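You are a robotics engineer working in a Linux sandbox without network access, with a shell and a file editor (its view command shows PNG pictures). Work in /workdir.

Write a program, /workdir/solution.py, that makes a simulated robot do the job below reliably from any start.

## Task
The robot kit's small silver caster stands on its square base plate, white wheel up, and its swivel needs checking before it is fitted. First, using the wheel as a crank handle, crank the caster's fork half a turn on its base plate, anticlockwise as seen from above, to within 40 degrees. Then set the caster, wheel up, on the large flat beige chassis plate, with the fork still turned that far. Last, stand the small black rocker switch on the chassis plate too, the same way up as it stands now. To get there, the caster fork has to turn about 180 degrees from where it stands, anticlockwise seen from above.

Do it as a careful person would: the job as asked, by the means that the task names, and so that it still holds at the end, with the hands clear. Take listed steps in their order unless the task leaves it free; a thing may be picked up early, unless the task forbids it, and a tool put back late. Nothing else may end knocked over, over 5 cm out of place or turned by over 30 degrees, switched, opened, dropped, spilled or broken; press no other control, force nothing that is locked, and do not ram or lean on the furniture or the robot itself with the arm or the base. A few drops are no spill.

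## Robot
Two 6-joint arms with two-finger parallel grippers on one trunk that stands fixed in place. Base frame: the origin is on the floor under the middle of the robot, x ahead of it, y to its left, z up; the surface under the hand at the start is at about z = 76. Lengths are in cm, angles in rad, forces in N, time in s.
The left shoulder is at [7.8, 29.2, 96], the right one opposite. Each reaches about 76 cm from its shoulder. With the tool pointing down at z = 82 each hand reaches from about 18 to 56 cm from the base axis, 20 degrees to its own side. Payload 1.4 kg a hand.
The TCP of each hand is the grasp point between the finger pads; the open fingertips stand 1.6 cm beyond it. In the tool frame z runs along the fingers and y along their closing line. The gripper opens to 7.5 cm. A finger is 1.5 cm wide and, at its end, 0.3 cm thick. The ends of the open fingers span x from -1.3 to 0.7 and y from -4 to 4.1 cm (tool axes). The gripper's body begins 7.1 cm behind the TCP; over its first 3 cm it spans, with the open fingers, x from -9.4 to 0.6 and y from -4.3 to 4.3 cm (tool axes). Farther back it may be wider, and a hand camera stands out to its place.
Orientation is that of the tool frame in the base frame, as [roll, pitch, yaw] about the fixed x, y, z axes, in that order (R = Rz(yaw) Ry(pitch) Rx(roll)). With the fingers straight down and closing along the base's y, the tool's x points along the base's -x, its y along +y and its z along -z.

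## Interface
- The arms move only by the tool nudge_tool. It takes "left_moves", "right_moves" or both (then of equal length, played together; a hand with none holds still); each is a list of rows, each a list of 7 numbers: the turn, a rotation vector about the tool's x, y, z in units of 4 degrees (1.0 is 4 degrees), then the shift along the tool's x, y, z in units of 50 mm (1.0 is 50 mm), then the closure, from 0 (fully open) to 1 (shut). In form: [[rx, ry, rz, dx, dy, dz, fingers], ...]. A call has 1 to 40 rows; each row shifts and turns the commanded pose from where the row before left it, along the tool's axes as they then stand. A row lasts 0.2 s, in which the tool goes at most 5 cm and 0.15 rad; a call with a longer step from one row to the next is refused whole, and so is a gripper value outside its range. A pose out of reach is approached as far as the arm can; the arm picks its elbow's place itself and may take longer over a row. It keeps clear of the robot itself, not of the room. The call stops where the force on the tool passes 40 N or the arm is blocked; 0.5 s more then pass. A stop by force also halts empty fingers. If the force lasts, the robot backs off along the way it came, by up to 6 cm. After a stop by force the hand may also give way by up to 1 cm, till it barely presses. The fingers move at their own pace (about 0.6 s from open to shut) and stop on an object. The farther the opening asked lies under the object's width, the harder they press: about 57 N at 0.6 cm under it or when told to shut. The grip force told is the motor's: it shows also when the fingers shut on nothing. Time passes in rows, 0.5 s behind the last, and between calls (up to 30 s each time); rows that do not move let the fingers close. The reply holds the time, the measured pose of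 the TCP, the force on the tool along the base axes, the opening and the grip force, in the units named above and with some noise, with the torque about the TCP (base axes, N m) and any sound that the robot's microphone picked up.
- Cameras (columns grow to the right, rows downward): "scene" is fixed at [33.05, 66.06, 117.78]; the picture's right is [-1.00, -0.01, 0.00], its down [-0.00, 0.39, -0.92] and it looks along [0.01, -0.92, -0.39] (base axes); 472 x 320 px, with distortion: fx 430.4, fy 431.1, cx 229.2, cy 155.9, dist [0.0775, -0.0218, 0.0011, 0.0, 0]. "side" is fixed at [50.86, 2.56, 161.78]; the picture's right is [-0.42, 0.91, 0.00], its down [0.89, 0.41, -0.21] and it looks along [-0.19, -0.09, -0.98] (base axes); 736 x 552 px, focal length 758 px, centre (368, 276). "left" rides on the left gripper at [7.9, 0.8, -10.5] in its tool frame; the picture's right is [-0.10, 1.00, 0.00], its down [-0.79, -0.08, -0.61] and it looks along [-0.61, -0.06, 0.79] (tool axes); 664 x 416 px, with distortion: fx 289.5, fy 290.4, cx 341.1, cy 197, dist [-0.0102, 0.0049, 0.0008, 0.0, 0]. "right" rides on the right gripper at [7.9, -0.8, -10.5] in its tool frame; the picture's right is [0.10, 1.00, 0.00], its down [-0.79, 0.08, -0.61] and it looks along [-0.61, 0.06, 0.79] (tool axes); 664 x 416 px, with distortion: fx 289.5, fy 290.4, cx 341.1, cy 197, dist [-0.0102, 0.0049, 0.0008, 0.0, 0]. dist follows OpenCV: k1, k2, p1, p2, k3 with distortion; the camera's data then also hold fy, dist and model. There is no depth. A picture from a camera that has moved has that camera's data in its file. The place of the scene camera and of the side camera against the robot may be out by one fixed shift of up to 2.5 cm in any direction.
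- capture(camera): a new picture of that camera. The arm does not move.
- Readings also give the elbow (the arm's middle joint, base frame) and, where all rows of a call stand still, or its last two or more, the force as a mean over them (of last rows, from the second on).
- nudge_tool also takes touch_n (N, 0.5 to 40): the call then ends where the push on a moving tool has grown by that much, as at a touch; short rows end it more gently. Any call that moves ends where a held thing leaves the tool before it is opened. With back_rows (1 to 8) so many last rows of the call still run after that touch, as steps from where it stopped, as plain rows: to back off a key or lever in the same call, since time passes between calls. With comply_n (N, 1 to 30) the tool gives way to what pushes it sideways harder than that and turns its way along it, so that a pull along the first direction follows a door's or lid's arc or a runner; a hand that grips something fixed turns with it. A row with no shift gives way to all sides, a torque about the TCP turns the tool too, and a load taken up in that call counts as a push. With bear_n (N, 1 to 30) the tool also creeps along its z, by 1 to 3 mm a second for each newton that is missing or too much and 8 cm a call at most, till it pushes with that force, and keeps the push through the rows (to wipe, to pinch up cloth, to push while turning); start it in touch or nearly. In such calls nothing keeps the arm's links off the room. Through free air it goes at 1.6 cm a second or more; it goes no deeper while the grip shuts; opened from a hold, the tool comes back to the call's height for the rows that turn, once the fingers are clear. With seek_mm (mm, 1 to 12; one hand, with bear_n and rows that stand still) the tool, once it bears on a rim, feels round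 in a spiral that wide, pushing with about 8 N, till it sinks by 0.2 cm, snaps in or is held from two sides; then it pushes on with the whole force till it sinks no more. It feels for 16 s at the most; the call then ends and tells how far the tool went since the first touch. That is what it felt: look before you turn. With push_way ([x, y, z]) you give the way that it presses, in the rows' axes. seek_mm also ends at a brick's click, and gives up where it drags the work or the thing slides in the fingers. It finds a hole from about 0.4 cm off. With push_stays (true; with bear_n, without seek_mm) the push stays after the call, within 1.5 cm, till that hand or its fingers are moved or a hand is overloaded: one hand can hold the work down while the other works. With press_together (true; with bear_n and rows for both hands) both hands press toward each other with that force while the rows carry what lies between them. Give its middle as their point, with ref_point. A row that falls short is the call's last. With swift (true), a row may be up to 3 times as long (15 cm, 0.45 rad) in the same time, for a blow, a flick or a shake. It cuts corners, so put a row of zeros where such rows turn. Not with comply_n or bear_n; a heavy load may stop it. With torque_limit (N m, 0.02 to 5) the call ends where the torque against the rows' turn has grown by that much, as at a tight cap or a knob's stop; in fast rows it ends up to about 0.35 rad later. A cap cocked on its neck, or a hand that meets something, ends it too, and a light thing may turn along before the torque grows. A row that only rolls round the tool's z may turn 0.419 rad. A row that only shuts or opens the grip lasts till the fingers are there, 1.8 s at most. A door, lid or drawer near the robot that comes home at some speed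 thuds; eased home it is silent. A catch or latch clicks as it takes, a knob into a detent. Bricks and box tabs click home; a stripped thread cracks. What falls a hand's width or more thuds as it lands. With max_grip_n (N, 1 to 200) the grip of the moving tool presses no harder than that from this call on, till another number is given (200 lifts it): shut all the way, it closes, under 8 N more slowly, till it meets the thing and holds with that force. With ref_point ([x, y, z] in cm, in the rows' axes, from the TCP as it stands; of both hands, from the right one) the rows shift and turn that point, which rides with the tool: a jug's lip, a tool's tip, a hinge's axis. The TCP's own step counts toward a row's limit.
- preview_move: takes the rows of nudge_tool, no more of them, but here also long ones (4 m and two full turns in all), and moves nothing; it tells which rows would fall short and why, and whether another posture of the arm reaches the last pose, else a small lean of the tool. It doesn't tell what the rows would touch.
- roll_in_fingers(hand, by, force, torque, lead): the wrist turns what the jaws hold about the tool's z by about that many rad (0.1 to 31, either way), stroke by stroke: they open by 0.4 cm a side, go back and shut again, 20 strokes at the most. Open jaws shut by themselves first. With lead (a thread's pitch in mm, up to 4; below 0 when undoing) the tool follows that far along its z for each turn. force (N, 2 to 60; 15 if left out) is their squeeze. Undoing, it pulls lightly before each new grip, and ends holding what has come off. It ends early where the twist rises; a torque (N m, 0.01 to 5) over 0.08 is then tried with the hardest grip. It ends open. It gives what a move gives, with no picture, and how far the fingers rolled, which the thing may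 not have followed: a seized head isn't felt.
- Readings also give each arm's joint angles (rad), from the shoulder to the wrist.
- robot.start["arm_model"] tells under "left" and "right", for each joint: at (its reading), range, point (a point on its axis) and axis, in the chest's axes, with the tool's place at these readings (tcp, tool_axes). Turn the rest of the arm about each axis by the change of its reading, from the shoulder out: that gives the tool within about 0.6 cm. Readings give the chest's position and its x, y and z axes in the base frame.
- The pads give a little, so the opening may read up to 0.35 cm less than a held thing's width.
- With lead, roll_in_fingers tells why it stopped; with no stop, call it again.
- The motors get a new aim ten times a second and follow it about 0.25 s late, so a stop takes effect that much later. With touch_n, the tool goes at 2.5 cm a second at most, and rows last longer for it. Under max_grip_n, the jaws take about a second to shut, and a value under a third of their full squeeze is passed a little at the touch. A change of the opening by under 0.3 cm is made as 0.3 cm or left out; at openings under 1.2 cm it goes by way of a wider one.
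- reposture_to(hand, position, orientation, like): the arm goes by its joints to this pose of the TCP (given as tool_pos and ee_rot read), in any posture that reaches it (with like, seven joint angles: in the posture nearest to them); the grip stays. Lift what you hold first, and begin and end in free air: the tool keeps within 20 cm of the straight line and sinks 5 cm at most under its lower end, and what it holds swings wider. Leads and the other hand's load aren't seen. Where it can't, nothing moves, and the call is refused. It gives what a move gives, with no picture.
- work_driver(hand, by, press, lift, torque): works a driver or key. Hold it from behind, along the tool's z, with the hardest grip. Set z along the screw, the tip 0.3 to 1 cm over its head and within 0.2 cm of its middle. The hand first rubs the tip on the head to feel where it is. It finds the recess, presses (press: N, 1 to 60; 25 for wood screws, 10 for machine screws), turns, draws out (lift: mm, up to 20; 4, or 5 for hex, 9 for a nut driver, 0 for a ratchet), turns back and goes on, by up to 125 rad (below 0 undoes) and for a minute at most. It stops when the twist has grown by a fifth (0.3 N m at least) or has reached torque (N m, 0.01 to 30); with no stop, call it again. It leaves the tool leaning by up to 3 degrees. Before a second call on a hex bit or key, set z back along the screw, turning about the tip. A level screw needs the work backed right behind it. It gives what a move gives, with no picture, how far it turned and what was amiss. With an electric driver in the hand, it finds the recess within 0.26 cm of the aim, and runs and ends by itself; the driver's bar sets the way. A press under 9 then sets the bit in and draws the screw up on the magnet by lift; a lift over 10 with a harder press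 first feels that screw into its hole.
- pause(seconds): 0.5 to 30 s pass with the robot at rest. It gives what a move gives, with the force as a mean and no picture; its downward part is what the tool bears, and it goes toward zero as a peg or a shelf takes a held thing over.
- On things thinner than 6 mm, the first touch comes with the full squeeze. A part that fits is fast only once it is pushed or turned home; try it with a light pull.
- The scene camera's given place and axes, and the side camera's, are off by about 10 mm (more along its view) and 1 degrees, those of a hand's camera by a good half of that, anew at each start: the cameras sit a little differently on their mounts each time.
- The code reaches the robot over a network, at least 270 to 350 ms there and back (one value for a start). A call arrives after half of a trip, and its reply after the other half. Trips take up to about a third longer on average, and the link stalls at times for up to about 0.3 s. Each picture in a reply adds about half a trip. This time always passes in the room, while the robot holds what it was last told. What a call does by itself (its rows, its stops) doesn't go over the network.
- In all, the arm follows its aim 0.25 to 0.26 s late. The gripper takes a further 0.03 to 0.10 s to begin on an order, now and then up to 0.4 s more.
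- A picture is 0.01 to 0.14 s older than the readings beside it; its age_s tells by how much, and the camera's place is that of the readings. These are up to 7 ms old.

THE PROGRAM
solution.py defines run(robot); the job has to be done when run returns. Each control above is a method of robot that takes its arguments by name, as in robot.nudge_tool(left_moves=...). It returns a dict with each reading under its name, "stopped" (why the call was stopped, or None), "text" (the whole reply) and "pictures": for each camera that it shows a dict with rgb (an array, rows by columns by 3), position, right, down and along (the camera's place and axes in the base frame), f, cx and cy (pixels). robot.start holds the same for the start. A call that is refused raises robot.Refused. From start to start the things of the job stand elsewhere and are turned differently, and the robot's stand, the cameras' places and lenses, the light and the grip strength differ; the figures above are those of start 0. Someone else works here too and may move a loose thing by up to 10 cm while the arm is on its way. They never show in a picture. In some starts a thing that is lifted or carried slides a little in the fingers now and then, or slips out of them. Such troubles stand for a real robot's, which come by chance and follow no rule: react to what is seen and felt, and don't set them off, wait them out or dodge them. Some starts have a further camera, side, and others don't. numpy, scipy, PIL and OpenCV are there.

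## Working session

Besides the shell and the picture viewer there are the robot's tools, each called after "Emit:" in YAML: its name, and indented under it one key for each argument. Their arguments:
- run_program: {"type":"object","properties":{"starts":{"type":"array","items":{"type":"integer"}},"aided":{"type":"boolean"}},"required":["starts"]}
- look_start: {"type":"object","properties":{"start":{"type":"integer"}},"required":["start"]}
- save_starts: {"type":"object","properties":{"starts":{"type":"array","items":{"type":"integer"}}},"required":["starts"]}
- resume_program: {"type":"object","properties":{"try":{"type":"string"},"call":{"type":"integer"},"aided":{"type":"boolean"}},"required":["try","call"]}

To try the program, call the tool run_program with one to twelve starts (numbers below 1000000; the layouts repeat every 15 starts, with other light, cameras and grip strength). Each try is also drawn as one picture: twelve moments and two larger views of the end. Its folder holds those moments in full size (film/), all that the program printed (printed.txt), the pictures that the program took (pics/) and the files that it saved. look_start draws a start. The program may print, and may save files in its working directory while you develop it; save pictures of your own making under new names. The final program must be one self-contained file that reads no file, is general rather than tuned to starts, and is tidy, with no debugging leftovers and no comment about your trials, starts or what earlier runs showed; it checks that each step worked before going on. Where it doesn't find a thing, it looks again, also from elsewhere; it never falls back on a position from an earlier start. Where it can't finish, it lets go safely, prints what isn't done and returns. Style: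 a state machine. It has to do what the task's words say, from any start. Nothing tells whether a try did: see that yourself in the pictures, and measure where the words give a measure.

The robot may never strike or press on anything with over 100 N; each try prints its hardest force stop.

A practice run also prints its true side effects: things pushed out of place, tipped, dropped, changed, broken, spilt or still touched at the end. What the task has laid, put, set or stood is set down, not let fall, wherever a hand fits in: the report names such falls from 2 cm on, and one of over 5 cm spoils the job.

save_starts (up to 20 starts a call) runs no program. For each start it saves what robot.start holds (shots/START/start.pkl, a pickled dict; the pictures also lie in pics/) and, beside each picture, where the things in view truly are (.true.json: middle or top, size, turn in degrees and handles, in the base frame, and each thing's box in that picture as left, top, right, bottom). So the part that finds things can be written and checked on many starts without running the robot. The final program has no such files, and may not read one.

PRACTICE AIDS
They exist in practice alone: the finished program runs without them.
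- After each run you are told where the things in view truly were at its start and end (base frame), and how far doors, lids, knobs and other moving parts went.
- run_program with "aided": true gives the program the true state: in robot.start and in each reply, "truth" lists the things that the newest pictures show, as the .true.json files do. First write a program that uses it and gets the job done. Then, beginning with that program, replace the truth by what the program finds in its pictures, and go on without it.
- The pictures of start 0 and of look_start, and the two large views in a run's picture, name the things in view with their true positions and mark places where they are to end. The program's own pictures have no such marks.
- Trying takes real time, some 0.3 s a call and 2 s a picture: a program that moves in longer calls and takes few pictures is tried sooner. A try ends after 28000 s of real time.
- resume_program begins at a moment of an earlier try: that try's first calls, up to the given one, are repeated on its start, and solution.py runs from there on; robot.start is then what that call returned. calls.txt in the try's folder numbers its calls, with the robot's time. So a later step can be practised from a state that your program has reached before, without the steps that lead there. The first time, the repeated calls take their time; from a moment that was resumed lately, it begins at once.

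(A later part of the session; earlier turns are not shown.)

Emit:
run_program:
  starts: [510,511,512,513,514,515,516,517,518,519,520,522]

```text
start 510: the program ran to its end; ended at 438 s after 260 calls; force stops 0; side effects: none; picture: runs/039_start510/film.png
truly, at the start (base frame, cm): caster fork middle [41.4, 8.0, 76.7], turned to -0.0 degrees (shut 0.0, open 360.0); caster middle [41.3, 8.1, 76.1], turned -110.0 degrees; chassis plate middle [45.4, -6.9, 76.1], turned -71.0 degrees; rocker switch middle [49.5, 9.6, 76.7], turned 26.0 degrees; caster wheel middle [42.5, 7.2, 78.0], turned to 0.0 degrees (shut 0.0, open 360.0); rocker middle [49.5, 9.6, 77.5], turned to 11.0 degrees (shut 11.0, open -11.0); sprung contact middle [65.0, 16.2, 78.9], slid to 0.0 (shut 0.0, open 0.3); test key middle [65.6, 10.6, 78.3], slid to -0.0 (shut 0.0, open 0.3); cell tester middle [67.5, 13.2, 77.6], turned -90.0 degrees
truly, at the end (base frame, cm): caster fork middle [44.1, -3.1, 77.0], turned to 176.2 degrees (shut 0.0, open 360.0); caster middle [44.2, -3.2, 76.4], turned -111.0 degrees; chassis plate middle [45.4, -6.9, 76.1], turned -71.0 degrees; rocker switch middle [47.5, -12.3, 77.0], turned 12.0 degrees; pliers middle [46.8, -51.8, 76.8], turned -20.0 degrees; sponge middle [41.0, -66.0, 77.6]; rocker middle [47.5, -12.3, 77.8], turned to 11.0 degrees (shut 11.0, open -11.0); kitchen scale tare button middle [50.4, -70.5, 77.9], slid to -0.0 (shut 0.0, open 0.2); solder reel middle [67.2, -37.6, 77.3], turned -90.0 degrees; kitchen scale middle [59.0, -65.0, 76.9], turned -90.0 degrees; soldering tile middle [66.5, -26.5, 76.3], turned -88.0 degrees; ribbon end middle [67.8, 28.7, 76.3], turned to -0.0 degrees (shut 0.0, open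 75.0); ribbon end middle [67.7, 27.2, 76.3], turned to -0.0 degrees (shut 0.0, open 75.0); caster wheel middle [43.1, -2.2, 78.3], turned to 526.4 degrees (shut 0.0, open 360.0); sprung contact middle [65.0, 16.2, 78.9], slid to 0.0 (shut 0.0, open 0.3); ribbon span middle [70.6, 29.1, 76.4], turned to -0.7 degrees (shut 0.0, open 75.0)
truly, parts that move: caster fork turns from 0 (shut) to 360 (open) degrees: -0 at the start, -0 to 180.6 on the way, 176.2 at the end; caster wheel turns from 0 (shut) to 360 (open) degrees: 0 at the start, -134.9 to 526.5 on the way, 526.4 at the end; rocker turns from 11 (shut) to -11 (open) degrees: 11 at the start, 11 to 11 on the way, 11 at the end; sprung contact slides from 0 (shut) to 3 (open) mm: 0 at the start, 0 to 0 on the way, 0 at the end; test key slides from 0 (shut) to 3 (open) mm: -0 at the start, -0 to -0 on the way, -0 at the end; ribbon end turns from 0 (shut) to 75 (open) degrees: -0 at the start, -0 to -0 on the way, -0 at the end; ribbon end turns from 0 (shut) to 75 (open) degrees: -0 at the start, -0 to -0 on the way, -0 at the end; ribbon end turns from 0 (shut) to 75 (open) degrees: -0 at the start, -0 to -0 on the way, -0 at the end
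SURVEY
INSPECT
CRANK
  the fork has turned 0 degrees
INSPECT
CRANK
  the fork has turned 60 degrees
INSPECT
CRANK
  the fork has turned 109 degrees
INSPECT
CRANK
  the fork has turned 142 degrees
INSPECT
CARRY_CASTER
INSPECT
CARRY_SWITCH
INSPECT
CARRY_SWITCH
INSPECT
CHECK
INSPECT
INSPECT
Done: the fork is turned by 174 degrees; both parts stand on the plate.

start 511: the program ran to its end; ended at 456 s after 261 calls; force stops 0; side effects: none; picture: runs/039_start511/film.png
truly, at the start (base frame, cm): caster fork middle [50.7, 21.0, 76.7], turned to -0.0 degrees (shut 0.0, open 360.0); caster middle [50.6, 21.1, 76.1], turned -104.0 degrees; chassis plate middle [56.5, -19.6, 76.1], turned -78.0 degrees; rocker switch middle [46.8, 2.8, 76.7], turned -122.0 degrees; rocker middle [46.8, 2.8, 77.5], turned to 11.0 degrees (shut 11.0, open -11.0); caster wheel middle [51.9, 20.3, 78.0], turned to 0.0 degrees (shut 0.0, open 360.0); steel parts dish middle [75.0, -8.5, 78.1], turned -90.0 degrees; soldering tile middle [76.5, -26.5, 76.3], turned -88.0 degrees
truly, at the end (base frame, cm): caster fork middle [56.2, -18.2, 77.0], turned to 174.4 degrees (shut 0.0, open 360.0); caster middle [56.3, -18.1, 76.4], turned -23.0 degrees; chassis plate middle [56.5, -20.1, 76.1], turned -78.0 degrees; rocker switch middle [58.1, -25.9, 77.0], turned -93.0 degrees; pliers middle [56.8, -51.8, 76.8], turned -20.0 degrees; rocker middle [58.1, -25.9, 77.8], turned to 11.0 degrees (shut 11.0, open -11.0); caster wheel middle [55.2, -19.2, 78.3], turned to -317.1 degrees (shut 0.0, open 360.0); sponge middle [51.0, -66.0, 77.6]
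truly, parts that move: caster fork turns from 0 (shut) to 360 (open) degrees: -0 at the start, -0 to 187.9 on the way, 174.4 at the end; rocker turns from 11 (shut) to -11 (open) degrees: 11 at the start, 11 to 11 on the way, 11 at the end; caster wheel turns from 0 (shut) to 360 (open) degrees: 0 at the start, -318.3 to 0 on the way, -317.1 at the end; test key slides from 0 (shut) to 3 (open) mm: -0 at the start, -0 to -0 on the way, -0 at the end; ribbon end turns from 0 (shut) to 75 (open) degrees: -0 at the start, -0 to -0 on the way, -0 at the end; ribbon end turns from 0 (shut) to 75 (open) degrees: -0 at the start, -0 to -0 on the way, -0 at the end; ribbon span turns from 0 (shut) to 75 (open) degrees: -0.8 at the start, -0.8 to -0.8 on the way, -0.8 at the end; sprung contact slides from 0 (shut) to 3 (open) mm: 0 at the start, 0 to 0 on the way, 0 at the end
SURVEY
INSPECT
CRANK
  the fork has turned 0 degrees
INSPECT
CRANK
  the fork has turned 59 degrees
INSPECT
CRANK
  the fork has turned 119 degrees
INSPECT
CARRY_CASTER
INSPECT
CARRY_CASTER
INSPECT
CARRY_SWITCH
INSPECT
CHECK
INSPECT
INSPECT
Done: the fork is turned by 173 degrees; both parts stand on the plate.

start 512: the program ran to its end; ended at 537 s after 316 calls; force stops 0; side effects: none; picture: runs/039_start512/film.png
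truly, at the start (base frame, cm): caster fork middle [58.9, 14.2, 76.7], turned to -0.0 degrees (shut 0.0, open 360.0); caster middle [59.0, 14.1, 76.1], turned 70.0 degrees; chassis plate middle [46.1, -17.8, 76.1], turned 27.0 degrees; rocker switch middle [49.3, 12.2, 76.7], turned -148.0 degrees; rocker middle [49.3, 12.2, 77.5], turned to 11.0 degrees (shut 11.0, open -11.0); caster wheel middle [57.8, 15.0, 78.0], turned to 0.0 degrees (shut 0.0, open 360.0); sprung contact middle [70.0, 16.2, 78.9], slid to 0.0 (shut 0.0, open 0.3); wire offcut middle [68.8, -8.2, 77.5], turned -104.0 degrees; wire offcut middle [70.0, -8.5, 77.5], turned -92.0 degrees; steel parts dish middle [70.0, -8.5, 78.1], turned -90.0 degrees; test key middle [70.6, 10.6, 78.3], slid to -0.0 (shut 0.0, open 0.3); wire offcut middle [71.2, -8.8, 77.5], turned -80.0 degrees; battery clip middle [69.0, 31.2, 76.3], turned -95.0 degrees; cell tester middle [72.5, 13.2, 77.6], turned -90.0 degrees; battery lead middle [68.6, 34.8, 76.2]; soldering tile middle [71.5, -26.5, 76.3], turned -88.0 degrees
truly, at the end (base frame, cm): caster fork middle [44.3, -18.8, 77.0], turned to 184.8 degrees (shut 0.0, open 360.0); caster middle [44.2, -18.8, 76.4], turned 81.0 degrees; chassis plate middle [46.2, -17.8, 76.1], turned 27.0 degrees; rocker switch middle [51.1, -15.1, 77.0], turned -165.0 degrees; pliers middle [51.8, -51.8, 76.8], turned -20.0 degrees; caster wheel middle [45.6, -19.3, 78.3], turned to -551.5 degrees (shut 0.0, open 360.0); sponge middle [46.0, -66.0, 77.6]; rocker middle [51.1, -15.1, 77.8], turned to 11.0 degrees (shut 11.0, open -11.0); battery lead middle [68.6, 34.8, 76.2]; kitchen scale tare button middle [55.4, -70.5, 77.9], slid to -0.0 (shut 0.0, open 0.2); battery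 clip middle [69.0, 31.2, 76.3], turned -95.0 degrees; 9 volt battery middle [70.7, 42.3, 76.8], turned -90.0 degrees; AA battery middle [70.3, 46.2, 76.7], turned 0.0 degrees; AA battery middle [70.3, 47.6, 76.7], turned 0.0 degrees; AA battery middle [70.3, 49.1, 76.7], turned 0.0 degrees; solder reel middle [72.2, -37.6, 77.3], turned -90.0 degrees
truly, parts that move: caster fork turns from 0 (shut) to 360 (open) degrees: -0 at the start, -11.6 to 186.1 on the way, 184.8 at the end; rocker turns from 11 (shut) to -11 (open) degrees: 11 at the start, 11 to 11 on the way, 11 at the end; caster wheel turns from 0 (shut) to 360 (open) degrees: 0 at the start, -603.7 to 0 on the way, -551.5 at the end; sprung contact slides from 0 (shut) to 3 (open) mm: 0 at the start, 0 to 0 on the way, 0 at the end; test key slides from 0 (shut) to 3 (open) mm: -0 at the start, -0 to -0 on the way, -0 at the end; ribbon end turns from 0 (shut) to 75 (open) degrees: -0 at the start, -0 to -0 on the way, -0 at the end; ribbon end turns from 0 (shut) to 75 (open) degrees: -0 at the start, -0 to -0 on the way, -0 at the end; ribbon span turns from 0 (shut) to 75 (open) degrees: -0.8 at the start, -0.8 to -0.8 on the way, -0.8 at the end
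SURVEY
INSPECT
MAKE_ROOM
INSPECT
CRANK
  the fork has turned -13 degrees
INSPECT
CRANK
  the fork has turned 46 degrees
INSPECT
CRANK
  the fork has turned 110 degrees
INSPECT
CRANK
  the fork has turned 146 degrees
INSPECT
CARRY_CASTER
INSPECT
CARRY_SWITCH
INSPECT
CARRY_SWITCH
INSPECT
CHECK
INSPECT
INSPECT
Done: the fork is turned by 181 degrees; both parts stand on the plate.

start 513: the program ran to its end; ended at 427 s after 259 calls; force stops 0; side effects: none; picture: runs/039_start513/film.png
truly, at the start (base frame, cm): caster fork middle [50.5, -9.0, 76.7], turned to -0.0 degrees (shut 0.0, open 360.0); caster middle [50.4, -8.9, 76.1], turned -125.0 degrees; chassis plate middle [47.0, -19.6, 76.1], turned -1.0 degrees; rocker switch middle [52.6, -3.2, 76.7], turned 15.0 degrees; caster wheel middle [51.3, -10.1, 78.0], turned to 0.0 degrees (shut 0.0, open 360.0); rocker middle [52.6, -3.2, 77.5], turned to 11.0 degrees (shut 11.0, open -11.0); wire offcut middle [68.8, -13.2, 77.5], turned -104.0 degrees; wire offcut middle [70.0, -13.5, 77.5], turned -92.0 degrees; steel parts dish middle [70.0, -13.5, 78.1], turned -90.0 degrees; pliers middle [51.8, -56.8, 76.8], turned -20.0 degrees; wire offcut middle [71.2, -13.8, 77.5], turned -80.0 degrees; soldering tile middle [71.5, -31.5, 76.3], turned -88.0 degrees
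truly, at the end (base frame, cm): caster fork middle [45.4, -19.3, 77.0], turned to 176.4 degrees (shut 0.0, open 360.0); caster middle [45.5, -19.5, 76.4], turned -128.0 degrees; chassis plate middle [47.0, -19.6, 76.1], turned -1.0 degrees; rocker switch middle [53.2, -19.7, 77.0], turned 14.0 degrees; caster wheel middle [44.7, -18.2, 78.4], turned to 225.7 degrees (shut 0.0, open 360.0); pliers middle [51.8, -56.8, 76.8], turned -20.0 degrees; rocker middle [53.2, -19.7, 77.8], turned to 11.0 degrees (shut 11.0, open -11.0); sponge middle [46.0, -71.0, 77.6]; battery lead middle [68.6, 29.8, 76.2]; AA battery middle [70.3, 41.2, 76.7], turned 0.0 degrees; AA battery middle [70.3, 42.6, 76.7], turned 0.0 degrees; AA battery middle [70.3, 44.1, 76.7], turned 0.0 degrees; 9 volt battery middle [70.7, 37.3, 76.8], turned -90.0 degrees; AA battery middle [70.3, 45.5, 76.7], turned 0.0 degrees; red lead middle [69.7, 50.8, 77.1]; battery clip middle [69.0, 26.2, 76.3], turned -95.0 degrees
truly, parts that move: caster fork turns from 0 (shut) to 360 (open) degrees: -0 at the start, -0 to 178.4 on the way, 176.4 at the end; caster wheel turns from 0 (shut) to 360 (open) degrees: 0 at the start, 0 to 225.7 on the way, 225.7 at the end; rocker turns from 11 (shut) to -11 (open) degrees: 11 at the start, 11 to 11 on the way, 11 at the end; sprung contact slides from 0 (shut) to 3 (open) mm: 0 at the start, 0 to 0 on the way, 0 at the end; test key slides from 0 (shut) to 3 (open) mm: -0 at the start, -0 to -0 on the way, -0 at the end; ribbon end turns from 0 (shut) to 75 (open) degrees: -0 at the start, -0 to -0 on the way, -0 at the end; ribbon end turns from 0 (shut) to 75 (open) degrees: -0 at the start, -0 to -0 on the way, -0 at the end; ribbon span turns from 0 (shut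) to 75 (open) degrees: -0.8 at the start, -0.8 to -0.8 on the way, -0.8 at the end
SURVEY
INSPECT
CRANK
  the fork has turned 0 degrees
INSPECT
MAKE_ROOM
INSPECT
CRANK
  the fork has turned 56 degrees
INSPECT
CRANK
  the fork has turned 114 degrees
INSPECT
CRANK
  the fork has turned 137 degrees
INSPECT
CARRY_CASTER
INSPECT
CARRY_SWITCH
INSPECT
CHECK
INSPECT
INSPECT
Done: the fork is turned by 176 degrees; both parts stand on the plate.

start 514: the program ran to its end; ended at 356 s after 204 calls; force stops 0; side effects: none; picture: runs/039_start514/film.png
truly, at the start (base frame, cm): caster fork middle [42.2, 5.9, 76.7], turned to -0.0 degrees (shut 0.0, open 360.0); caster middle [42.3, 6.0, 76.1], turned 171.0 degrees; chassis plate middle [44.6, -20.4, 76.1], turned 105.0 degrees; rocker switch middle [48.1, 0.5, 76.7], turned 136.0 degrees; caster wheel middle [41.6, 4.6, 78.0], turned to 0.0 degrees (shut 0.0, open 360.0); rocker middle [48.1, 0.5, 77.5], turned to 11.0 degrees (shut 11.0, open -11.0); sprung contact middle [65.0, 11.2, 78.9], slid to 0.0 (shut 0.0, open 0.3); battery clip middle [64.0, 26.2, 76.3], turned -95.0 degrees; battery lead middle [63.6, 29.8, 76.2]; test key middle [65.6, 5.6, 78.3], slid to -0.0 (shut 0.0, open 0.3); ribbon end middle [67.7, 22.2, 76.3], turned to -0.0 degrees (shut 0.0, open 75.0); ribbon end middle [67.8, 23.7, 76.3], turned to -0.0 degrees (shut 0.0, open 75.0); cell tester middle [67.5, 8.2, 77.6], turned -90.0 degrees; barrel plug middle [66.4, 32.5, 76.4], turned -89.0 degrees; wire offcut middle [63.8, -13.2, 77.5], turned -104.0 degrees; ribbon span middle [70.6, 22.8, 76.4], turned to -0.8 degrees (shut 0.0, open 75.0)
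truly, at the end (base frame, cm): caster fork middle [45.9, -22.2, 77.0], turned to 190.3 degrees (shut 0.0, open 360.0); caster middle [45.8, -22.3, 76.4], turned 161.0 degrees; chassis plate middle [44.6, -20.4, 76.1], turned 105.0 degrees; rocker switch middle [43.5, -15.5, 77.0], turned 122.0 degrees; caster wheel middle [46.5, -20.9, 78.3], turned to 61.2 degrees (shut 0.0, open 360.0); pliers middle [46.8, -56.8, 76.8], turned -20.0 degrees; rocker middle [43.5, -15.5, 77.8], turned to 11.0 degrees (shut 11.0, open -11.0); sponge middle [41.0, -71.0, 77.6]; battery lead middle [63.6, 29.8, 76.2]; solder reel middle [67.2, -42.6, 77.3], turned -90.0 degrees; soldering tile middle [66.5, -31.5, 76.3], turned -88.0 degrees; battery clip middle [64.0, 26.2, 76.3], turned -95.0 degrees; barrel plug middle [66.4, 32.5, 76.4], turned -89.0 degrees; servo plug middle [68.8, 30.8, 76.1], turned -80.0 degrees; ribbon end middle [67.8, 23.7, 76.3], turned to -0.0 degrees (shut 0.0, open 75.0); kitchen scale tare button middle [50.4, -75.5, 77.9], slid to -0.0 (shut 0.0, open 0.2)
truly, parts that move: caster fork turns from 0 (shut) to 360 (open) degrees: -0 at the start, -0 to 190.3 on the way, 190.3 at the end; caster wheel turns from 0 (shut) to 360 (open) degrees: 0 at the start, 0 to 137.8 on the way, 61.2 at the end; rocker turns from 11 (shut) to -11 (open) degrees: 11 at the start, 11 to 11 on the way, 11 at the end; sprung contact slides from 0 (shut) to 3 (open) mm: 0 at the start, 0 to 0 on the way, 0 at the end; test key slides from 0 (shut) to 3 (open) mm: -0 at the start, -0 to -0 on the way, -0 at the end; ribbon end turns from 0 (shut) to 75 (open) degrees: -0 at the start, -0 to -0 on the way, -0 at the end; ribbon end turns from 0 (shut) to 75 (open) degrees: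 -0 at the start, -0 to -0 on the way, -0 at the end; ribbon span turns from 0 (shut) to 75 (open) degrees: -0.8 at the start, -0.8 to -0.8 on the way, -0.8 at the end
SURVEY
INSPECT
CRANK
  the fork has turned 0 degrees
INSPECT
CRANK
  the fork has turned 63 degrees
INSPECT
CRANK
  the fork has turned 120 degrees
INSPECT
CARRY_CASTER
INSPECT
CARRY_SWITCH
INSPECT
CHECK
INSPECT
INSPECT
Done: the fork is turned by 190 degrees; both parts stand on the plate.

start 515: the program ran to its end; ended at 443 s after 274 calls; force stops 0; side effects: none; picture: runs/039_start515/film.png
truly, at the start (base frame, cm): caster fork middle [54.9, -0.8, 76.7], turned to -0.0 degrees (shut 0.0, open 360.0); caster middle [54.8, -0.8, 76.1], turned -75.0 degrees; chassis plate middle [46.2, -18.7, 76.1], turned 157.0 degrees; rocker switch middle [38.8, 10.4, 76.7], turned 19.0 degrees; rocker middle [38.8, 10.4, 77.5], turned to 11.0 degrees (shut 11.0, open -11.0); caster wheel middle [56.3, -0.9, 78.0], turned to 0.0 degrees (shut 0.0, open 360.0); wire offcut middle [68.8, -13.2, 77.5], turned -104.0 degrees; wire offcut middle [70.0, -13.5, 77.5], turned -92.0 degrees; steel parts dish middle [70.0, -13.5, 78.1], turned -90.0 degrees; wire offcut middle [71.2, -13.8, 77.5], turned -80.0 degrees; soldering tile middle [71.5, -31.5, 76.3], turned -88.0 degrees
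truly, at the end (base frame, cm): caster fork middle [48.5, -19.4, 77.0], turned to 179.2 degrees (shut 0.0, open 360.0); caster middle [48.7, -19.4, 76.4], turned -77.0 degrees; chassis plate middle [46.2, -18.7, 76.1], turned 157.0 degrees; rocker switch middle [41.4, -16.8, 77.0], turned -10.0 degrees; rocker middle [41.5, -16.8, 77.8], turned to 11.0 degrees (shut 11.0, open -11.0); caster wheel middle [47.2, -19.3, 78.4], turned to -119.3 degrees (shut 0.0, open 360.0); pliers middle [51.8, -56.8, 76.8], turned -20.0 degrees; sponge middle [46.0, -71.0, 77.6]; battery lead middle [68.6, 29.8, 76.2]; AA battery middle [70.3, 41.2, 76.7], turned 0.0 degrees; AA battery middle [70.3, 42.6, 76.7], turned 0.0 degrees; AA battery middle [70.3, 44.1, 76.7], turned 0.0 degrees; 9 volt battery middle [70.7, 37.3, 76.8], turned -90.0 degrees; AA battery middle [70.3, 45.5, 76.7], turned 0.0 degrees; red lead middle [69.7, 50.8, 77.1]; solder reel middle [72.2, -42.6, 77.3], turned -90.0 degrees
truly, parts that move: caster fork turns from 0 (shut) to 360 (open) degrees: -0 at the start, -3.3 to 181.6 on the way, 179.2 at the end; rocker turns from 11 (shut) to -11 (open) degrees: 11 at the start, 11 to 11 on the way, 11 at the end; caster wheel turns from 0 (shut) to 360 (open) degrees: 0 at the start, -131.9 to 0.4 on the way, -119.3 at the end; sprung contact slides from 0 (shut) to 3 (open) mm: 0 at the start, 0 to 0 on the way, 0 at the end; test key slides from 0 (shut) to 3 (open) mm: -0 at the start, -0 to -0 on the way, -0 at the end; ribbon end turns from 0 (shut) to 75 (open) degrees: -0 at the start, -0 to -0 on the way, -0 at the end; ribbon end turns from 0 (shut) to 75 (open) degrees: -0 at the start, -0 to -0 on the way, -0 at the end; ribbon span turns from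 0 (shut) to 75 (open) degrees: -0.8 at the start, -0.8 to -0.8 on the way, -0.8 at the end
SURVEY
INSPECT
MAKE_ROOM
INSPECT
CRANK
  the fork has turned -2 degrees
INSPECT
CRANK
  the fork has turned 63 degrees
INSPECT
CRANK
  the fork has turned 97 degrees
INSPECT
CRANK
  the fork has turned 139 degrees
INSPECT
CARRY_CASTER
INSPECT
CARRY_SWITCH
INSPECT
CHECK
INSPECT
INSPECT
Done: the fork is turned by 178 degrees; both parts stand on the plate.

start 516: the program ran to its end; ended at 534 s after 299 calls; force stops 0; side effects: none; picture: runs/039_start516/film.png
truly, at the start (base frame, cm): caster fork middle [46.6, 11.2, 76.7], turned to -0.0 degrees (shut 0.0, open 360.0); caster middle [46.6, 11.1, 76.1], turned 35.0 degrees; chassis plate middle [47.3, -11.9, 76.1], turned 83.0 degrees; rocker switch middle [47.1, 5.7, 76.7], turned -70.0 degrees; caster wheel middle [46.1, 12.5, 78.0], turned to 0.0 degrees (shut 0.0, open 360.0); rocker middle [47.1, 5.7, 77.5], turned to 11.0 degrees (shut 11.0, open -11.0); sprung contact middle [65.0, 16.2, 78.9], slid to 0.0 (shut 0.0, open 0.3); battery clip middle [64.0, 31.2, 76.3], turned -95.0 degrees; test key middle [65.6, 10.6, 78.3], slid to -0.0 (shut 0.0, open 0.3); battery lead middle [63.6, 34.8, 76.2]; cell tester middle [67.5, 13.2, 77.6], turned -90.0 degrees; ribbon end middle [67.7, 27.2, 76.3], turned to -0.0 degrees (shut 0.0, open 75.0); ribbon end middle [67.8, 28.7, 76.3], turned to -0.0 degrees (shut 0.0, open 75.0); wire offcut middle [63.8, -8.2, 77.5], turned -104.0 degrees; barrel plug middle [66.4, 37.5, 76.4], turned -89.0 degrees; ribbon span middle [70.6, 27.8, 76.4], turned to -0.8 degrees (shut 0.0, open 75.0)
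truly, at the end (base frame, cm): caster fork middle [47.2, -14.1, 77.0], turned to 181.3 degrees (shut 0.0, open 360.0); caster middle [47.1, -13.9, 76.4], turned 46.0 degrees; chassis plate middle [47.3, -11.9, 76.1], turned 83.0 degrees; rocker switch middle [48.3, -5.5, 77.0], turned -40.0 degrees; pliers middle [46.8, -51.8, 76.8], turned -20.0 degrees; sponge middle [41.0, -66.0, 77.6]; caster wheel middle [47.9, -15.2, 78.3], turned to 873.7 degrees (shut 0.0, open 360.0); battery lead middle [63.6, 34.8, 76.2]; battery clip middle [64.0, 31.2, 76.3], turned -95.0 degrees; 9 volt battery middle [65.7, 42.3, 76.8], turned -90.0 degrees; AA battery middle [65.3, 46.2, 76.7], turned 0.0 degrees; AA battery middle [65.3, 47.6, 76.7], turned 0.0 degrees; AA battery middle [65.3, 49.1, 76.7], turned 0.0 degrees; kitchen scale tare button middle [50.4, -70.5, 77.9], slid to -0.0 (shut 0.0, open 0.2); AA battery middle [65.3, 50.5, 76.7], turned 0.0 degrees; solder reel middle [67.2, -37.6, 77.3], turned -90.0 degrees
truly, parts that move: caster fork turns from 0 (shut) to 360 (open) degrees: -0 at the start, -4 to 182.2 on the way, 181.3 at the end; caster wheel turns from 0 (shut) to 360 (open) degrees: 0 at the start, -32.1 to 873.9 on the way, 873.7 at the end; rocker turns from 11 (shut) to -11 (open) degrees: 11 at the start, 11 to 11 on the way, 11 at the end; sprung contact slides from 0 (shut) to 3 (open) mm: 0 at the start, 0 to 0 on the way, 0 at the end; test key slides from 0 (shut) to 3 (open) mm: -0 at the start, -0 to -0 on the way, -0 at the end; ribbon end turns from 0 (shut) to 75 (open) degrees: -0 at the start, -0 to -0 on the way, -0 at the end; ribbon end turns from 0 (shut) to 75 (open) degrees: -0 at the start, -0 to -0 on the way, -0 at the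 end; ribbon span turns from 0 (shut) to 75 (open) degrees: -0.8 at the start, -0.8 to -0.8 on the way, -0.8 at the end
SURVEY
INSPECT
MAKE_ROOM
INSPECT
CRANK
  the fork has turned -2 degrees
INSPECT
CRANK
  the fork has turned 49 degrees
INSPECT
CRANK
  the fork has turned 98 degrees
INSPECT
CRANK
  the fork has turned 146 degrees
INSPECT
CARRY_CASTER
  setback: the caster is not where it was
SURVEY
INSPECT
CARRY_CASTER
INSPECT
CARRY_SWITCH
INSPECT
CHECK
INSPECT
INSPECT
Done: the fork is turned by 183 degrees; both parts stand on the plate.

start 517: the program ran to its end; ended at 539 s after 307 calls; force stops 0; side effects: none; picture: runs/039_start517/film.png
truly, at the start (base frame, cm): caster fork middle [60.4, 20.9, 76.7], turned to -0.0 degrees (shut 0.0, open 360.0); caster middle [60.5, 20.8, 76.1], turned 44.0 degrees; chassis plate middle [48.8, -21.4, 76.1], turned -122.0 degrees; rocker switch middle [41.9, 12.7, 76.7], turned 49.0 degrees; rocker middle [41.9, 12.7, 77.5], turned to 11.0 degrees (shut 11.0, open -11.0); caster wheel middle [59.8, 22.1, 78.0], turned to 0.0 degrees (shut 0.0, open 360.0); sprung contact middle [70.0, 16.2, 78.9], slid to 0.0 (shut 0.0, open 0.3); battery clip middle [69.0, 31.2, 76.3], turned -95.0 degrees
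truly, at the end (base frame, cm): caster fork middle [50.1, -20.1, 77.0], turned to 174.3 degrees (shut 0.0, open 360.0); caster middle [50.0, -20.0, 76.4], turned 33.0 degrees; chassis plate middle [48.8, -21.4, 76.1], turned -122.0 degrees; rocker switch middle [45.4, -27.0, 77.0], turned 48.0 degrees; rocker middle [45.4, -27.0, 77.8], turned to 11.0 degrees (shut 11.0, open -11.0); pliers middle [51.8, -51.8, 76.8], turned -20.0 degrees; caster wheel middle [50.3, -21.4, 78.3], turned to 480.7 degrees (shut 0.0, open 360.0); sponge middle [46.0, -66.0, 77.6]; battery lead middle [68.6, 34.8, 76.2]; kitchen scale tare button middle [55.4, -70.5, 77.9], slid to -0.0 (shut 0.0, open 0.2); battery clip middle [69.0, 31.2, 76.3], turned -95.0 degrees; solder reel middle [72.2, -37.6, 77.3], turned -90.0 degrees; barrel plug middle [71.4, 37.5, 76.4], turned -89.0 degrees; kitchen scale middle [64.0, -65.0, 76.9], turned -90.0 degrees
truly, parts that move: caster fork turns from 0 (shut) to 360 (open) degrees: -0 at the start, -8.7 to 177.2 on the way, 174.3 at the end; rocker turns from 11 (shut) to -11 (open) degrees: 11 at the start, 11 to 11 on the way, 11 at the end; caster wheel turns from 0 (shut) to 360 (open) degrees: 0 at the start, 0 to 480.8 on the way, 480.7 at the end; sprung contact slides from 0 (shut) to 3 (open) mm: 0 at the start, 0 to 0 on the way, 0 at the end; test key slides from 0 (shut) to 3 (open) mm: -0 at the start, -0 to -0 on the way, -0 at the end; ribbon end turns from 0 (shut) to 75 (open) degrees: -0 at the start, -0 to -0 on the way, -0 at the end; ribbon end turns from 0 (shut) to 75 (open) degrees: -0 at the start, -0 to -0 on the way, -0 at the end; ribbon span turns from 0 (shut) to 75 (open) degrees: -0.8 at the start, -0.8 to -0.8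 on the way, -0.8 at the end
SURVEY
INSPECT
CRANK
  the fork has turned 0 degrees
INSPECT
MAKE_ROOM
INSPECT
CRANK
  the fork has turned 36 degrees
INSPECT
CRANK
  the fork has turned 81 degrees
INSPECT
CRANK
  the fork has turned 132 degrees
INSPECT
CARRY_CASTER
INSPECT
CARRY_SWITCH
INSPECT
CHECK
INSPECT
INSPECT
Done: the fork is turned by 179 degrees; both parts stand on the plate.

start 518: the program ran to its end; ended at 446 s after 261 calls; force stops 0; side effects: none; picture: runs/039_start518/film.png
truly, at the start (base frame, cm): caster fork middle [38.1, 10.3, 76.7], turned to -0.0 degrees (shut 0.0, open 360.0); caster middle [38.2, 10.2, 76.1], turned 39.0 degrees; chassis plate middle [41.9, -13.6, 76.1], turned -120.0 degrees; rocker switch middle [51.6, 1.2, 76.7], turned 110.0 degrees; caster wheel middle [37.6, 11.6, 78.0], turned to 0.0 degrees (shut 0.0, open 360.0); rocker middle [51.6, 1.2, 77.5], turned to 11.0 degrees (shut 11.0, open -11.0); wire offcut middle [63.8, -8.2, 77.5], turned -104.0 degrees; wire offcut middle [65.0, -8.5, 77.5], turned -92.0 degrees; steel parts dish middle [65.0, -8.5, 78.1], turned -90.0 degrees; wire offcut middle [66.2, -8.8, 77.5], turned -80.0 degrees; sprung contact middle [65.0, 16.2, 78.9], slid to 0.0 (shut 0.0, open 0.3); test key middle [65.6, 10.6, 78.3], slid to -0.0 (shut 0.0, open 0.3); cell tester middle [67.5, 13.2, 77.6], turned -90.0 degrees; soldering tile middle [66.5, -26.5, 76.3], turned -88.0 degrees; cross screwdriver middle [70.0, 4.5, 77.5], turned -4.0 degrees; battery clip middle [64.0, 31.2, 76.3], turned -95.0 degrees
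truly, at the end (base frame, cm): caster fork middle [43.7, -11.9, 77.0], turned to 197.4 degrees (shut 0.0, open 360.0); caster middle [43.6, -11.7, 76.4], turned 35.0 degrees; chassis plate middle [41.8, -13.6, 76.1], turned -120.0 degrees; rocker switch middle [38.9, -18.6, 77.0], turned 110.0 degrees; pliers middle [46.8, -51.7, 76.8], turned -20.0 degrees; rocker middle [38.9, -18.6, 77.8], turned to 11.0 degrees (shut 11.0, open -11.0); sponge middle [41.0, -66.0, 77.6]; caster wheel middle [44.5, -13.0, 78.3], turned to 141.1 degrees (shut 0.0, open 360.0); battery lead middle [63.6, 34.8, 76.2]; battery clip middle [64.0, 31.2, 76.3], turned -95.0 degrees; 9 volt battery middle [65.7, 42.3, 76.8], turned -90.0 degrees; AA battery middle [65.3, 46.2, 76.7], turned 0.0 degrees; AA battery middle [65.3, 47.7, 76.7], turned 0.0 degrees; AA battery middle [65.3, 49.1, 76.7], turned 0.0 degrees; AA battery middle [65.3, 50.5, 76.7], turned 0.0 degrees; barrel plug middle [66.4, 37.5, 76.4], turned -89.0 degrees
truly, parts that move: caster fork turns from 0 (shut) to 360 (open) degrees: -0 at the start, -1.6 to 202.2 on the way, 197.4 at the end; caster wheel turns from 0 (shut) to 360 (open) degrees: 0 at the start, 0 to 142.3 on the way, 141.1 at the end; rocker turns from 11 (shut) to -11 (open) degrees: 11 at the start, 11 to 11 on the way, 11 at the end; sprung contact slides from 0 (shut) to 3 (open) mm: 0 at the start, 0 to 0 on the way, 0 at the end; test key slides from 0 (shut) to 3 (open) mm: -0 at the start, -0 to -0 on the way, -0 at the end; ribbon end turns from 0 (shut) to 75 (open) degrees: -0 at the start, -0 to -0 on the way, -0 at the end; ribbon end turns from 0 (shut) to 75 (open) degrees: -0 at the start, -0 to -0 on the way, -0 at the end; ribbon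 span turns from 0 (shut) to 75 (open) degrees: -0.8 at the start, -0.8 to -0.8 on the way, -0.8 at the end
SURVEY
INSPECT
CRANK
  the fork has turned 0 degrees
INSPECT
CRANK
  the fork has turned 50 degrees
INSPECT
CRANK
  the fork has turned 99 degrees
INSPECT
CRANK
  the fork has turned 140 degrees
INSPECT
CARRY_CASTER
  setback: the caster has been moved
INSPECT
CARRY_CASTER
  setback: the right arm has lost what it held
INSPECT
CARRY_CASTER
INSPECT
CARRY_SWITCH
INSPECT
CHECK
INSPECT
INSPECT
Done: the fork is turned by 197 degrees; both parts stand on the plate.

start 519: the program ran to its end; ended at 417 s after 248 calls; force stops 0; side effects: none; picture: runs/039_start519/film.png
truly, at the start (base frame, cm): caster fork middle [50.2, 7.2, 76.7], turned to -0.0 degrees (shut 0.0, open 360.0); caster middle [50.1, 7.3, 76.1], turned -96.0 degrees; chassis plate middle [53.0, -12.7, 76.1], turned -90.0 degrees; rocker switch middle [43.8, -4.9, 76.7], turned 144.0 degrees; rocker middle [43.8, -4.9, 77.5], turned to 11.0 degrees (shut 11.0, open -11.0); caster wheel middle [51.5, 6.7, 78.0], turned to 0.0 degrees (shut 0.0, open 360.0); test key middle [70.6, 10.6, 78.3], slid to -0.0 (shut 0.0, open 0.3)
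truly, at the end (base frame, cm): caster fork middle [53.0, -9.0, 77.0], turned to 185.6 degrees (shut 0.0, open 360.0); caster middle [53.1, -9.1, 76.4], turned -121.0 degrees; chassis plate middle [53.0, -12.7, 76.1], turned -90.0 degrees; rocker switch middle [53.5, -18.4, 77.0], turned 143.0 degrees; pliers middle [51.8, -51.8, 76.8], turned -20.0 degrees; sponge middle [46.0, -66.0, 77.6]; rocker middle [53.5, -18.4, 77.8], turned to 11.0 degrees (shut 11.0, open -11.0); caster wheel middle [52.0, -8.1, 78.3], turned to 13.8 degrees (shut 0.0, open 360.0); battery lead middle [68.6, 34.8, 76.2]; kitchen scale tare button middle [55.4, -70.5, 77.9], slid to -0.0 (shut 0.0, open 0.2); battery clip middle [69.0, 31.2, 76.3], turned -95.0 degrees; barrel plug middle [71.4, 37.5, 76.4], turned -89.0 degrees; solder reel middle [72.2, -37.6, 77.3], turned -90.0 degrees; kitchen scale middle [64.0, -65.0, 76.9], turned -90.0 degrees
truly, parts that move: caster fork turns from 0 (shut) to 360 (open) degrees: -0 at the start, -3.2 to 185.8 on the way, 185.6 at the end; rocker turns from 11 (shut) to -11 (open) degrees: 11 at the start, 11 to 11 on the way, 11 at the end; caster wheel turns from 0 (shut) to 360 (open) degrees: 0 at the start, -121.2 to 15 on the way, 13.8 at the end; test key slides from 0 (shut) to 3 (open) mm: -0 at the start, -0 to -0 on the way, -0 at the end; sprung contact slides from 0 (shut) to 3 (open) mm: 0 at the start, 0 to 0 on the way, 0 at the end; ribbon end turns from 0 (shut) to 75 (open) degrees: -0 at the start, -0 to -0 on the way, -0 at the end; ribbon end turns from 0 (shut) to 75 (open) degrees: -0 at the start, -0 to -0 on the way, -0 at the end; run key slides from 0 (shut) to 3 (open) mm: -0 at the start, -0 to -0 on the way, -0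 at the end
SURVEY
INSPECT
MAKE_ROOM
INSPECT
CRANK
  the fork has turned -2 degrees
INSPECT
CRANK
  the fork has turned 59 degrees
INSPECT
CRANK
  the fork has turned 118 degrees
INSPECT
CARRY_CASTER
INSPECT
CARRY_SWITCH
INSPECT
CHECK
INSPECT
INSPECT
Done: the fork is turned by 185 degrees; both parts stand on the plate.

start 520: the program ran to its end; ended at 400 s after 238 calls; force stops 0; side effects: none; picture: runs/039_start520/film.png
truly, at the start (base frame, cm): caster fork middle [45.9, 21.7, 76.7], turned to -0.0 degrees (shut 0.0, open 360.0); caster middle [45.8, 21.8, 76.1], turned -121.0 degrees; chassis plate middle [42.1, -14.6, 76.1], turned 108.0 degrees; rocker switch middle [40.0, 6.9, 76.7], turned 32.0 degrees; rocker middle [40.0, 6.9, 77.5], turned to 11.0 degrees (shut 11.0, open -11.0); caster wheel middle [46.8, 20.7, 78.0], turned to 0.0 degrees (shut 0.0, open 360.0); wire offcut middle [63.8, -8.2, 77.5], turned -104.0 degrees; wire offcut middle [65.0, -8.5, 77.5], turned -92.0 degrees; steel parts dish middle [65.0, -8.5, 78.1], turned -90.0 degrees; battery clip middle [64.0, 31.2, 76.3], turned -95.0 degrees; battery lead middle [63.6, 34.8, 76.2]; wire offcut middle [66.2, -8.8, 77.5], turned -80.0 degrees; sprung contact middle [65.0, 16.2, 78.9], slid to 0.0 (shut 0.0, open 0.3); ribbon end middle [67.7, 27.2, 76.3], turned to -0.0 degrees (shut 0.0, open 75.0); ribbon end middle [67.8, 28.7, 76.3], turned to -0.0 degrees (shut 0.0, open 75.0); barrel plug middle [66.4, 37.5, 76.4], turned -89.0 degrees
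truly, at the end (base frame, cm): caster fork middle [43.2, -17.6, 77.0], turned to 184.6 degrees (shut 0.0, open 360.0); caster middle [43.3, -17.7, 76.4], turned -129.0 degrees; chassis plate middle [42.0, -14.6, 76.1], turned 108.0 degrees; rocker switch middle [40.4, -9.3, 77.0], turned 18.0 degrees; pliers middle [46.8, -51.8, 76.8], turned -20.0 degrees; caster wheel middle [42.4, -16.5, 78.4], turned to -117.0 degrees (shut 0.0, open 360.0); sponge middle [41.0, -66.0, 77.6]; rocker middle [40.4, -9.3, 77.8], turned to 11.0 degrees (shut 11.0, open -11.0); battery lead middle [63.6, 34.8, 76.2]; battery clip middle [64.0, 31.2, 76.3], turned -95.0 degrees; solder reel middle [67.2, -37.6, 77.3], turned -90.0 degrees; barrel plug middle [66.4, 37.5, 76.4], turned -89.0 degrees; kitchen scale tare button middle [50.4, -70.5, 77.9], slid to -0.0 (shut 0.0, open 0.2); kitchen scale middle [59.0, -65.0, 76.9], turned -90.0 degrees; soldering tile middle [66.5, -26.5, 76.3], turned -88.0 degrees; servo plug middle [68.8, 35.8, 76.1], turned -80.0 degrees
truly, parts that move: caster fork turns from 0 (shut) to 360 (open) degrees: -0 at the start, -0.3 to 185 on the way, 184.6 at the end; rocker turns from 11 (shut) to -11 (open) degrees: 11 at the start, 11 to 11 on the way, 11 at the end; caster wheel turns from 0 (shut) to 360 (open) degrees: 0 at the start, -195.9 to 338.6 on the way, -117 at the end; sprung contact slides from 0 (shut) to 3 (open) mm: 0 at the start, 0 to 0 on the way, 0 at the end; ribbon end turns from 0 (shut) to 75 (open) degrees: -0 at the start, -0 to -0 on the way, -0 at the end; ribbon end turns from 0 (shut) to 75 (open) degrees: -0 at the start, -0 to -0 on the way, -0 at the end; test key slides from 0 (shut) to 3 (open) mm: -0 at the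 start, -0 to -0 on the way, -0 at the end; ribbon span turns from 0 (shut) to 75 (open) degrees: -0.8 at the start, -0.8 to -0.8 on the way, -0.8 at the end
SURVEY
INSPECT
CRANK
  the fork has turned 0 degrees
INSPECT
CRANK
  the fork has turned 53 degrees
INSPECT
CRANK
  the fork has turned 114 degrees
INSPECT
CRANK
  the fork has turned 143 degrees
INSPECT
CARRY_CASTER
INSPECT
CARRY_SWITCH
INSPECT
CHECK
INSPECT
INSPECT
Done: the fork is turned by 186 degrees; both parts stand on the plate.

start 522: the program ran to its end; ended at 518 s after 275 calls; force stops 0; side effects: none; picture: runs/039_start522/film.png
truly, at the start (base frame, cm): caster fork middle [65.9, 5.7, 76.7], turned to -0.0 degrees (shut 0.0, open 360.0); caster middle [66.0, 5.7, 76.1], turned 88.0 degrees; chassis plate middle [57.4, -8.5, 76.1], turned -86.0 degrees; rocker switch middle [44.0, -3.2, 76.7], turned -89.0 degrees; rocker middle [44.0, -3.2, 77.5], turned to 11.0 degrees (shut 11.0, open -11.0); caster wheel middle [64.6, 6.2, 78.0], turned to 0.0 degrees (shut 0.0, open 360.0)
truly, at the end (base frame, cm): caster fork middle [57.3, -6.0, 77.0], turned to 177.0 degrees (shut 0.0, open 360.0); caster middle [57.1, -6.0, 76.4], turned 129.0 degrees; chassis plate middle [57.4, -8.5, 76.1], turned -86.0 degrees; rocker switch middle [58.0, -14.0, 77.0], turned -76.0 degrees; pliers middle [56.8, -51.7, 76.8], turned -20.0 degrees; sponge middle [51.0, -66.0, 77.6]; rocker middle [58.0, -14.0, 77.8], turned to 11.0 degrees (shut 11.0, open -11.0)
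truly, parts that move: caster fork turns from 0 (shut) to 360 (open) degrees: -0 at the start, -6.9 to 180.5 on the way, 177 at the end; rocker turns from 11 (shut) to -11 (open) degrees: 11 at the start, 11 to 11 on the way, 11 at the end; caster wheel turns from 0 (shut) to 360 (open) degrees: 0 at the start, 0 to 570.6 on the way, 569.8 at the end; sprung contact slides from 0 (shut) to 3 (open) mm: 0 at the start, 0 to 0 on the way, 0 at the end; test key slides from 0 (shut) to 3 (open) mm: -0 at the start, -0 to -0 on the way, -0 at the end; ribbon end turns from 0 (shut) to 75 (open) degrees: -0 at the start, -0 to -0 on the way, -0 at the end; ribbon end turns from 0 (shut) to 75 (open) degrees: -0 at the start, -0 to -0 on the way, -0 at the end; ribbon span turns from 0 (shut) to 75 (open) degrees: -0.8 at the start, -0.8 to -0.8 on the way, -0.8 at the end
SURVEY
INSPECT
MAKE_ROOM
  setback: the left arm has lost what it held
INSPECT
MAKE_ROOM
INSPECT
CRANK
  the fork has turned -4 degrees
INSPECT
CRANK
  the fork has turned 53 degrees
INSPECT
CRANK
  the fork has turned 121 degrees
INSPECT
CARRY_CASTER
INSPECT
CARRY_SWITCH
INSPECT
CHECK
INSPECT
INSPECT
Done: the fork is turned by 178 degrees; both parts stand on the plate.
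```

```bash
cd /workdir && md5sum solution.py && wc -l solution.py && ls && ls -d */ | head -50
```

```text
0535c635f188d7546c34c24e0e1a77c5  solution.py
1332 solution.py
dev
mont.py
pics
runs
shots
solution.py
solution_final_v6.py
solution_final_v7.py
src
src_v1
src_v2
src_v3
src_v4
src_v5
src_v6
src_v7
start0
summ.py
v
dev/
pics/
runs/
shots/
src/
src_v1/
src_v2/
src_v3/
src_v4/
src_v5/
src_v6/
src_v7/
start0/
v/
```

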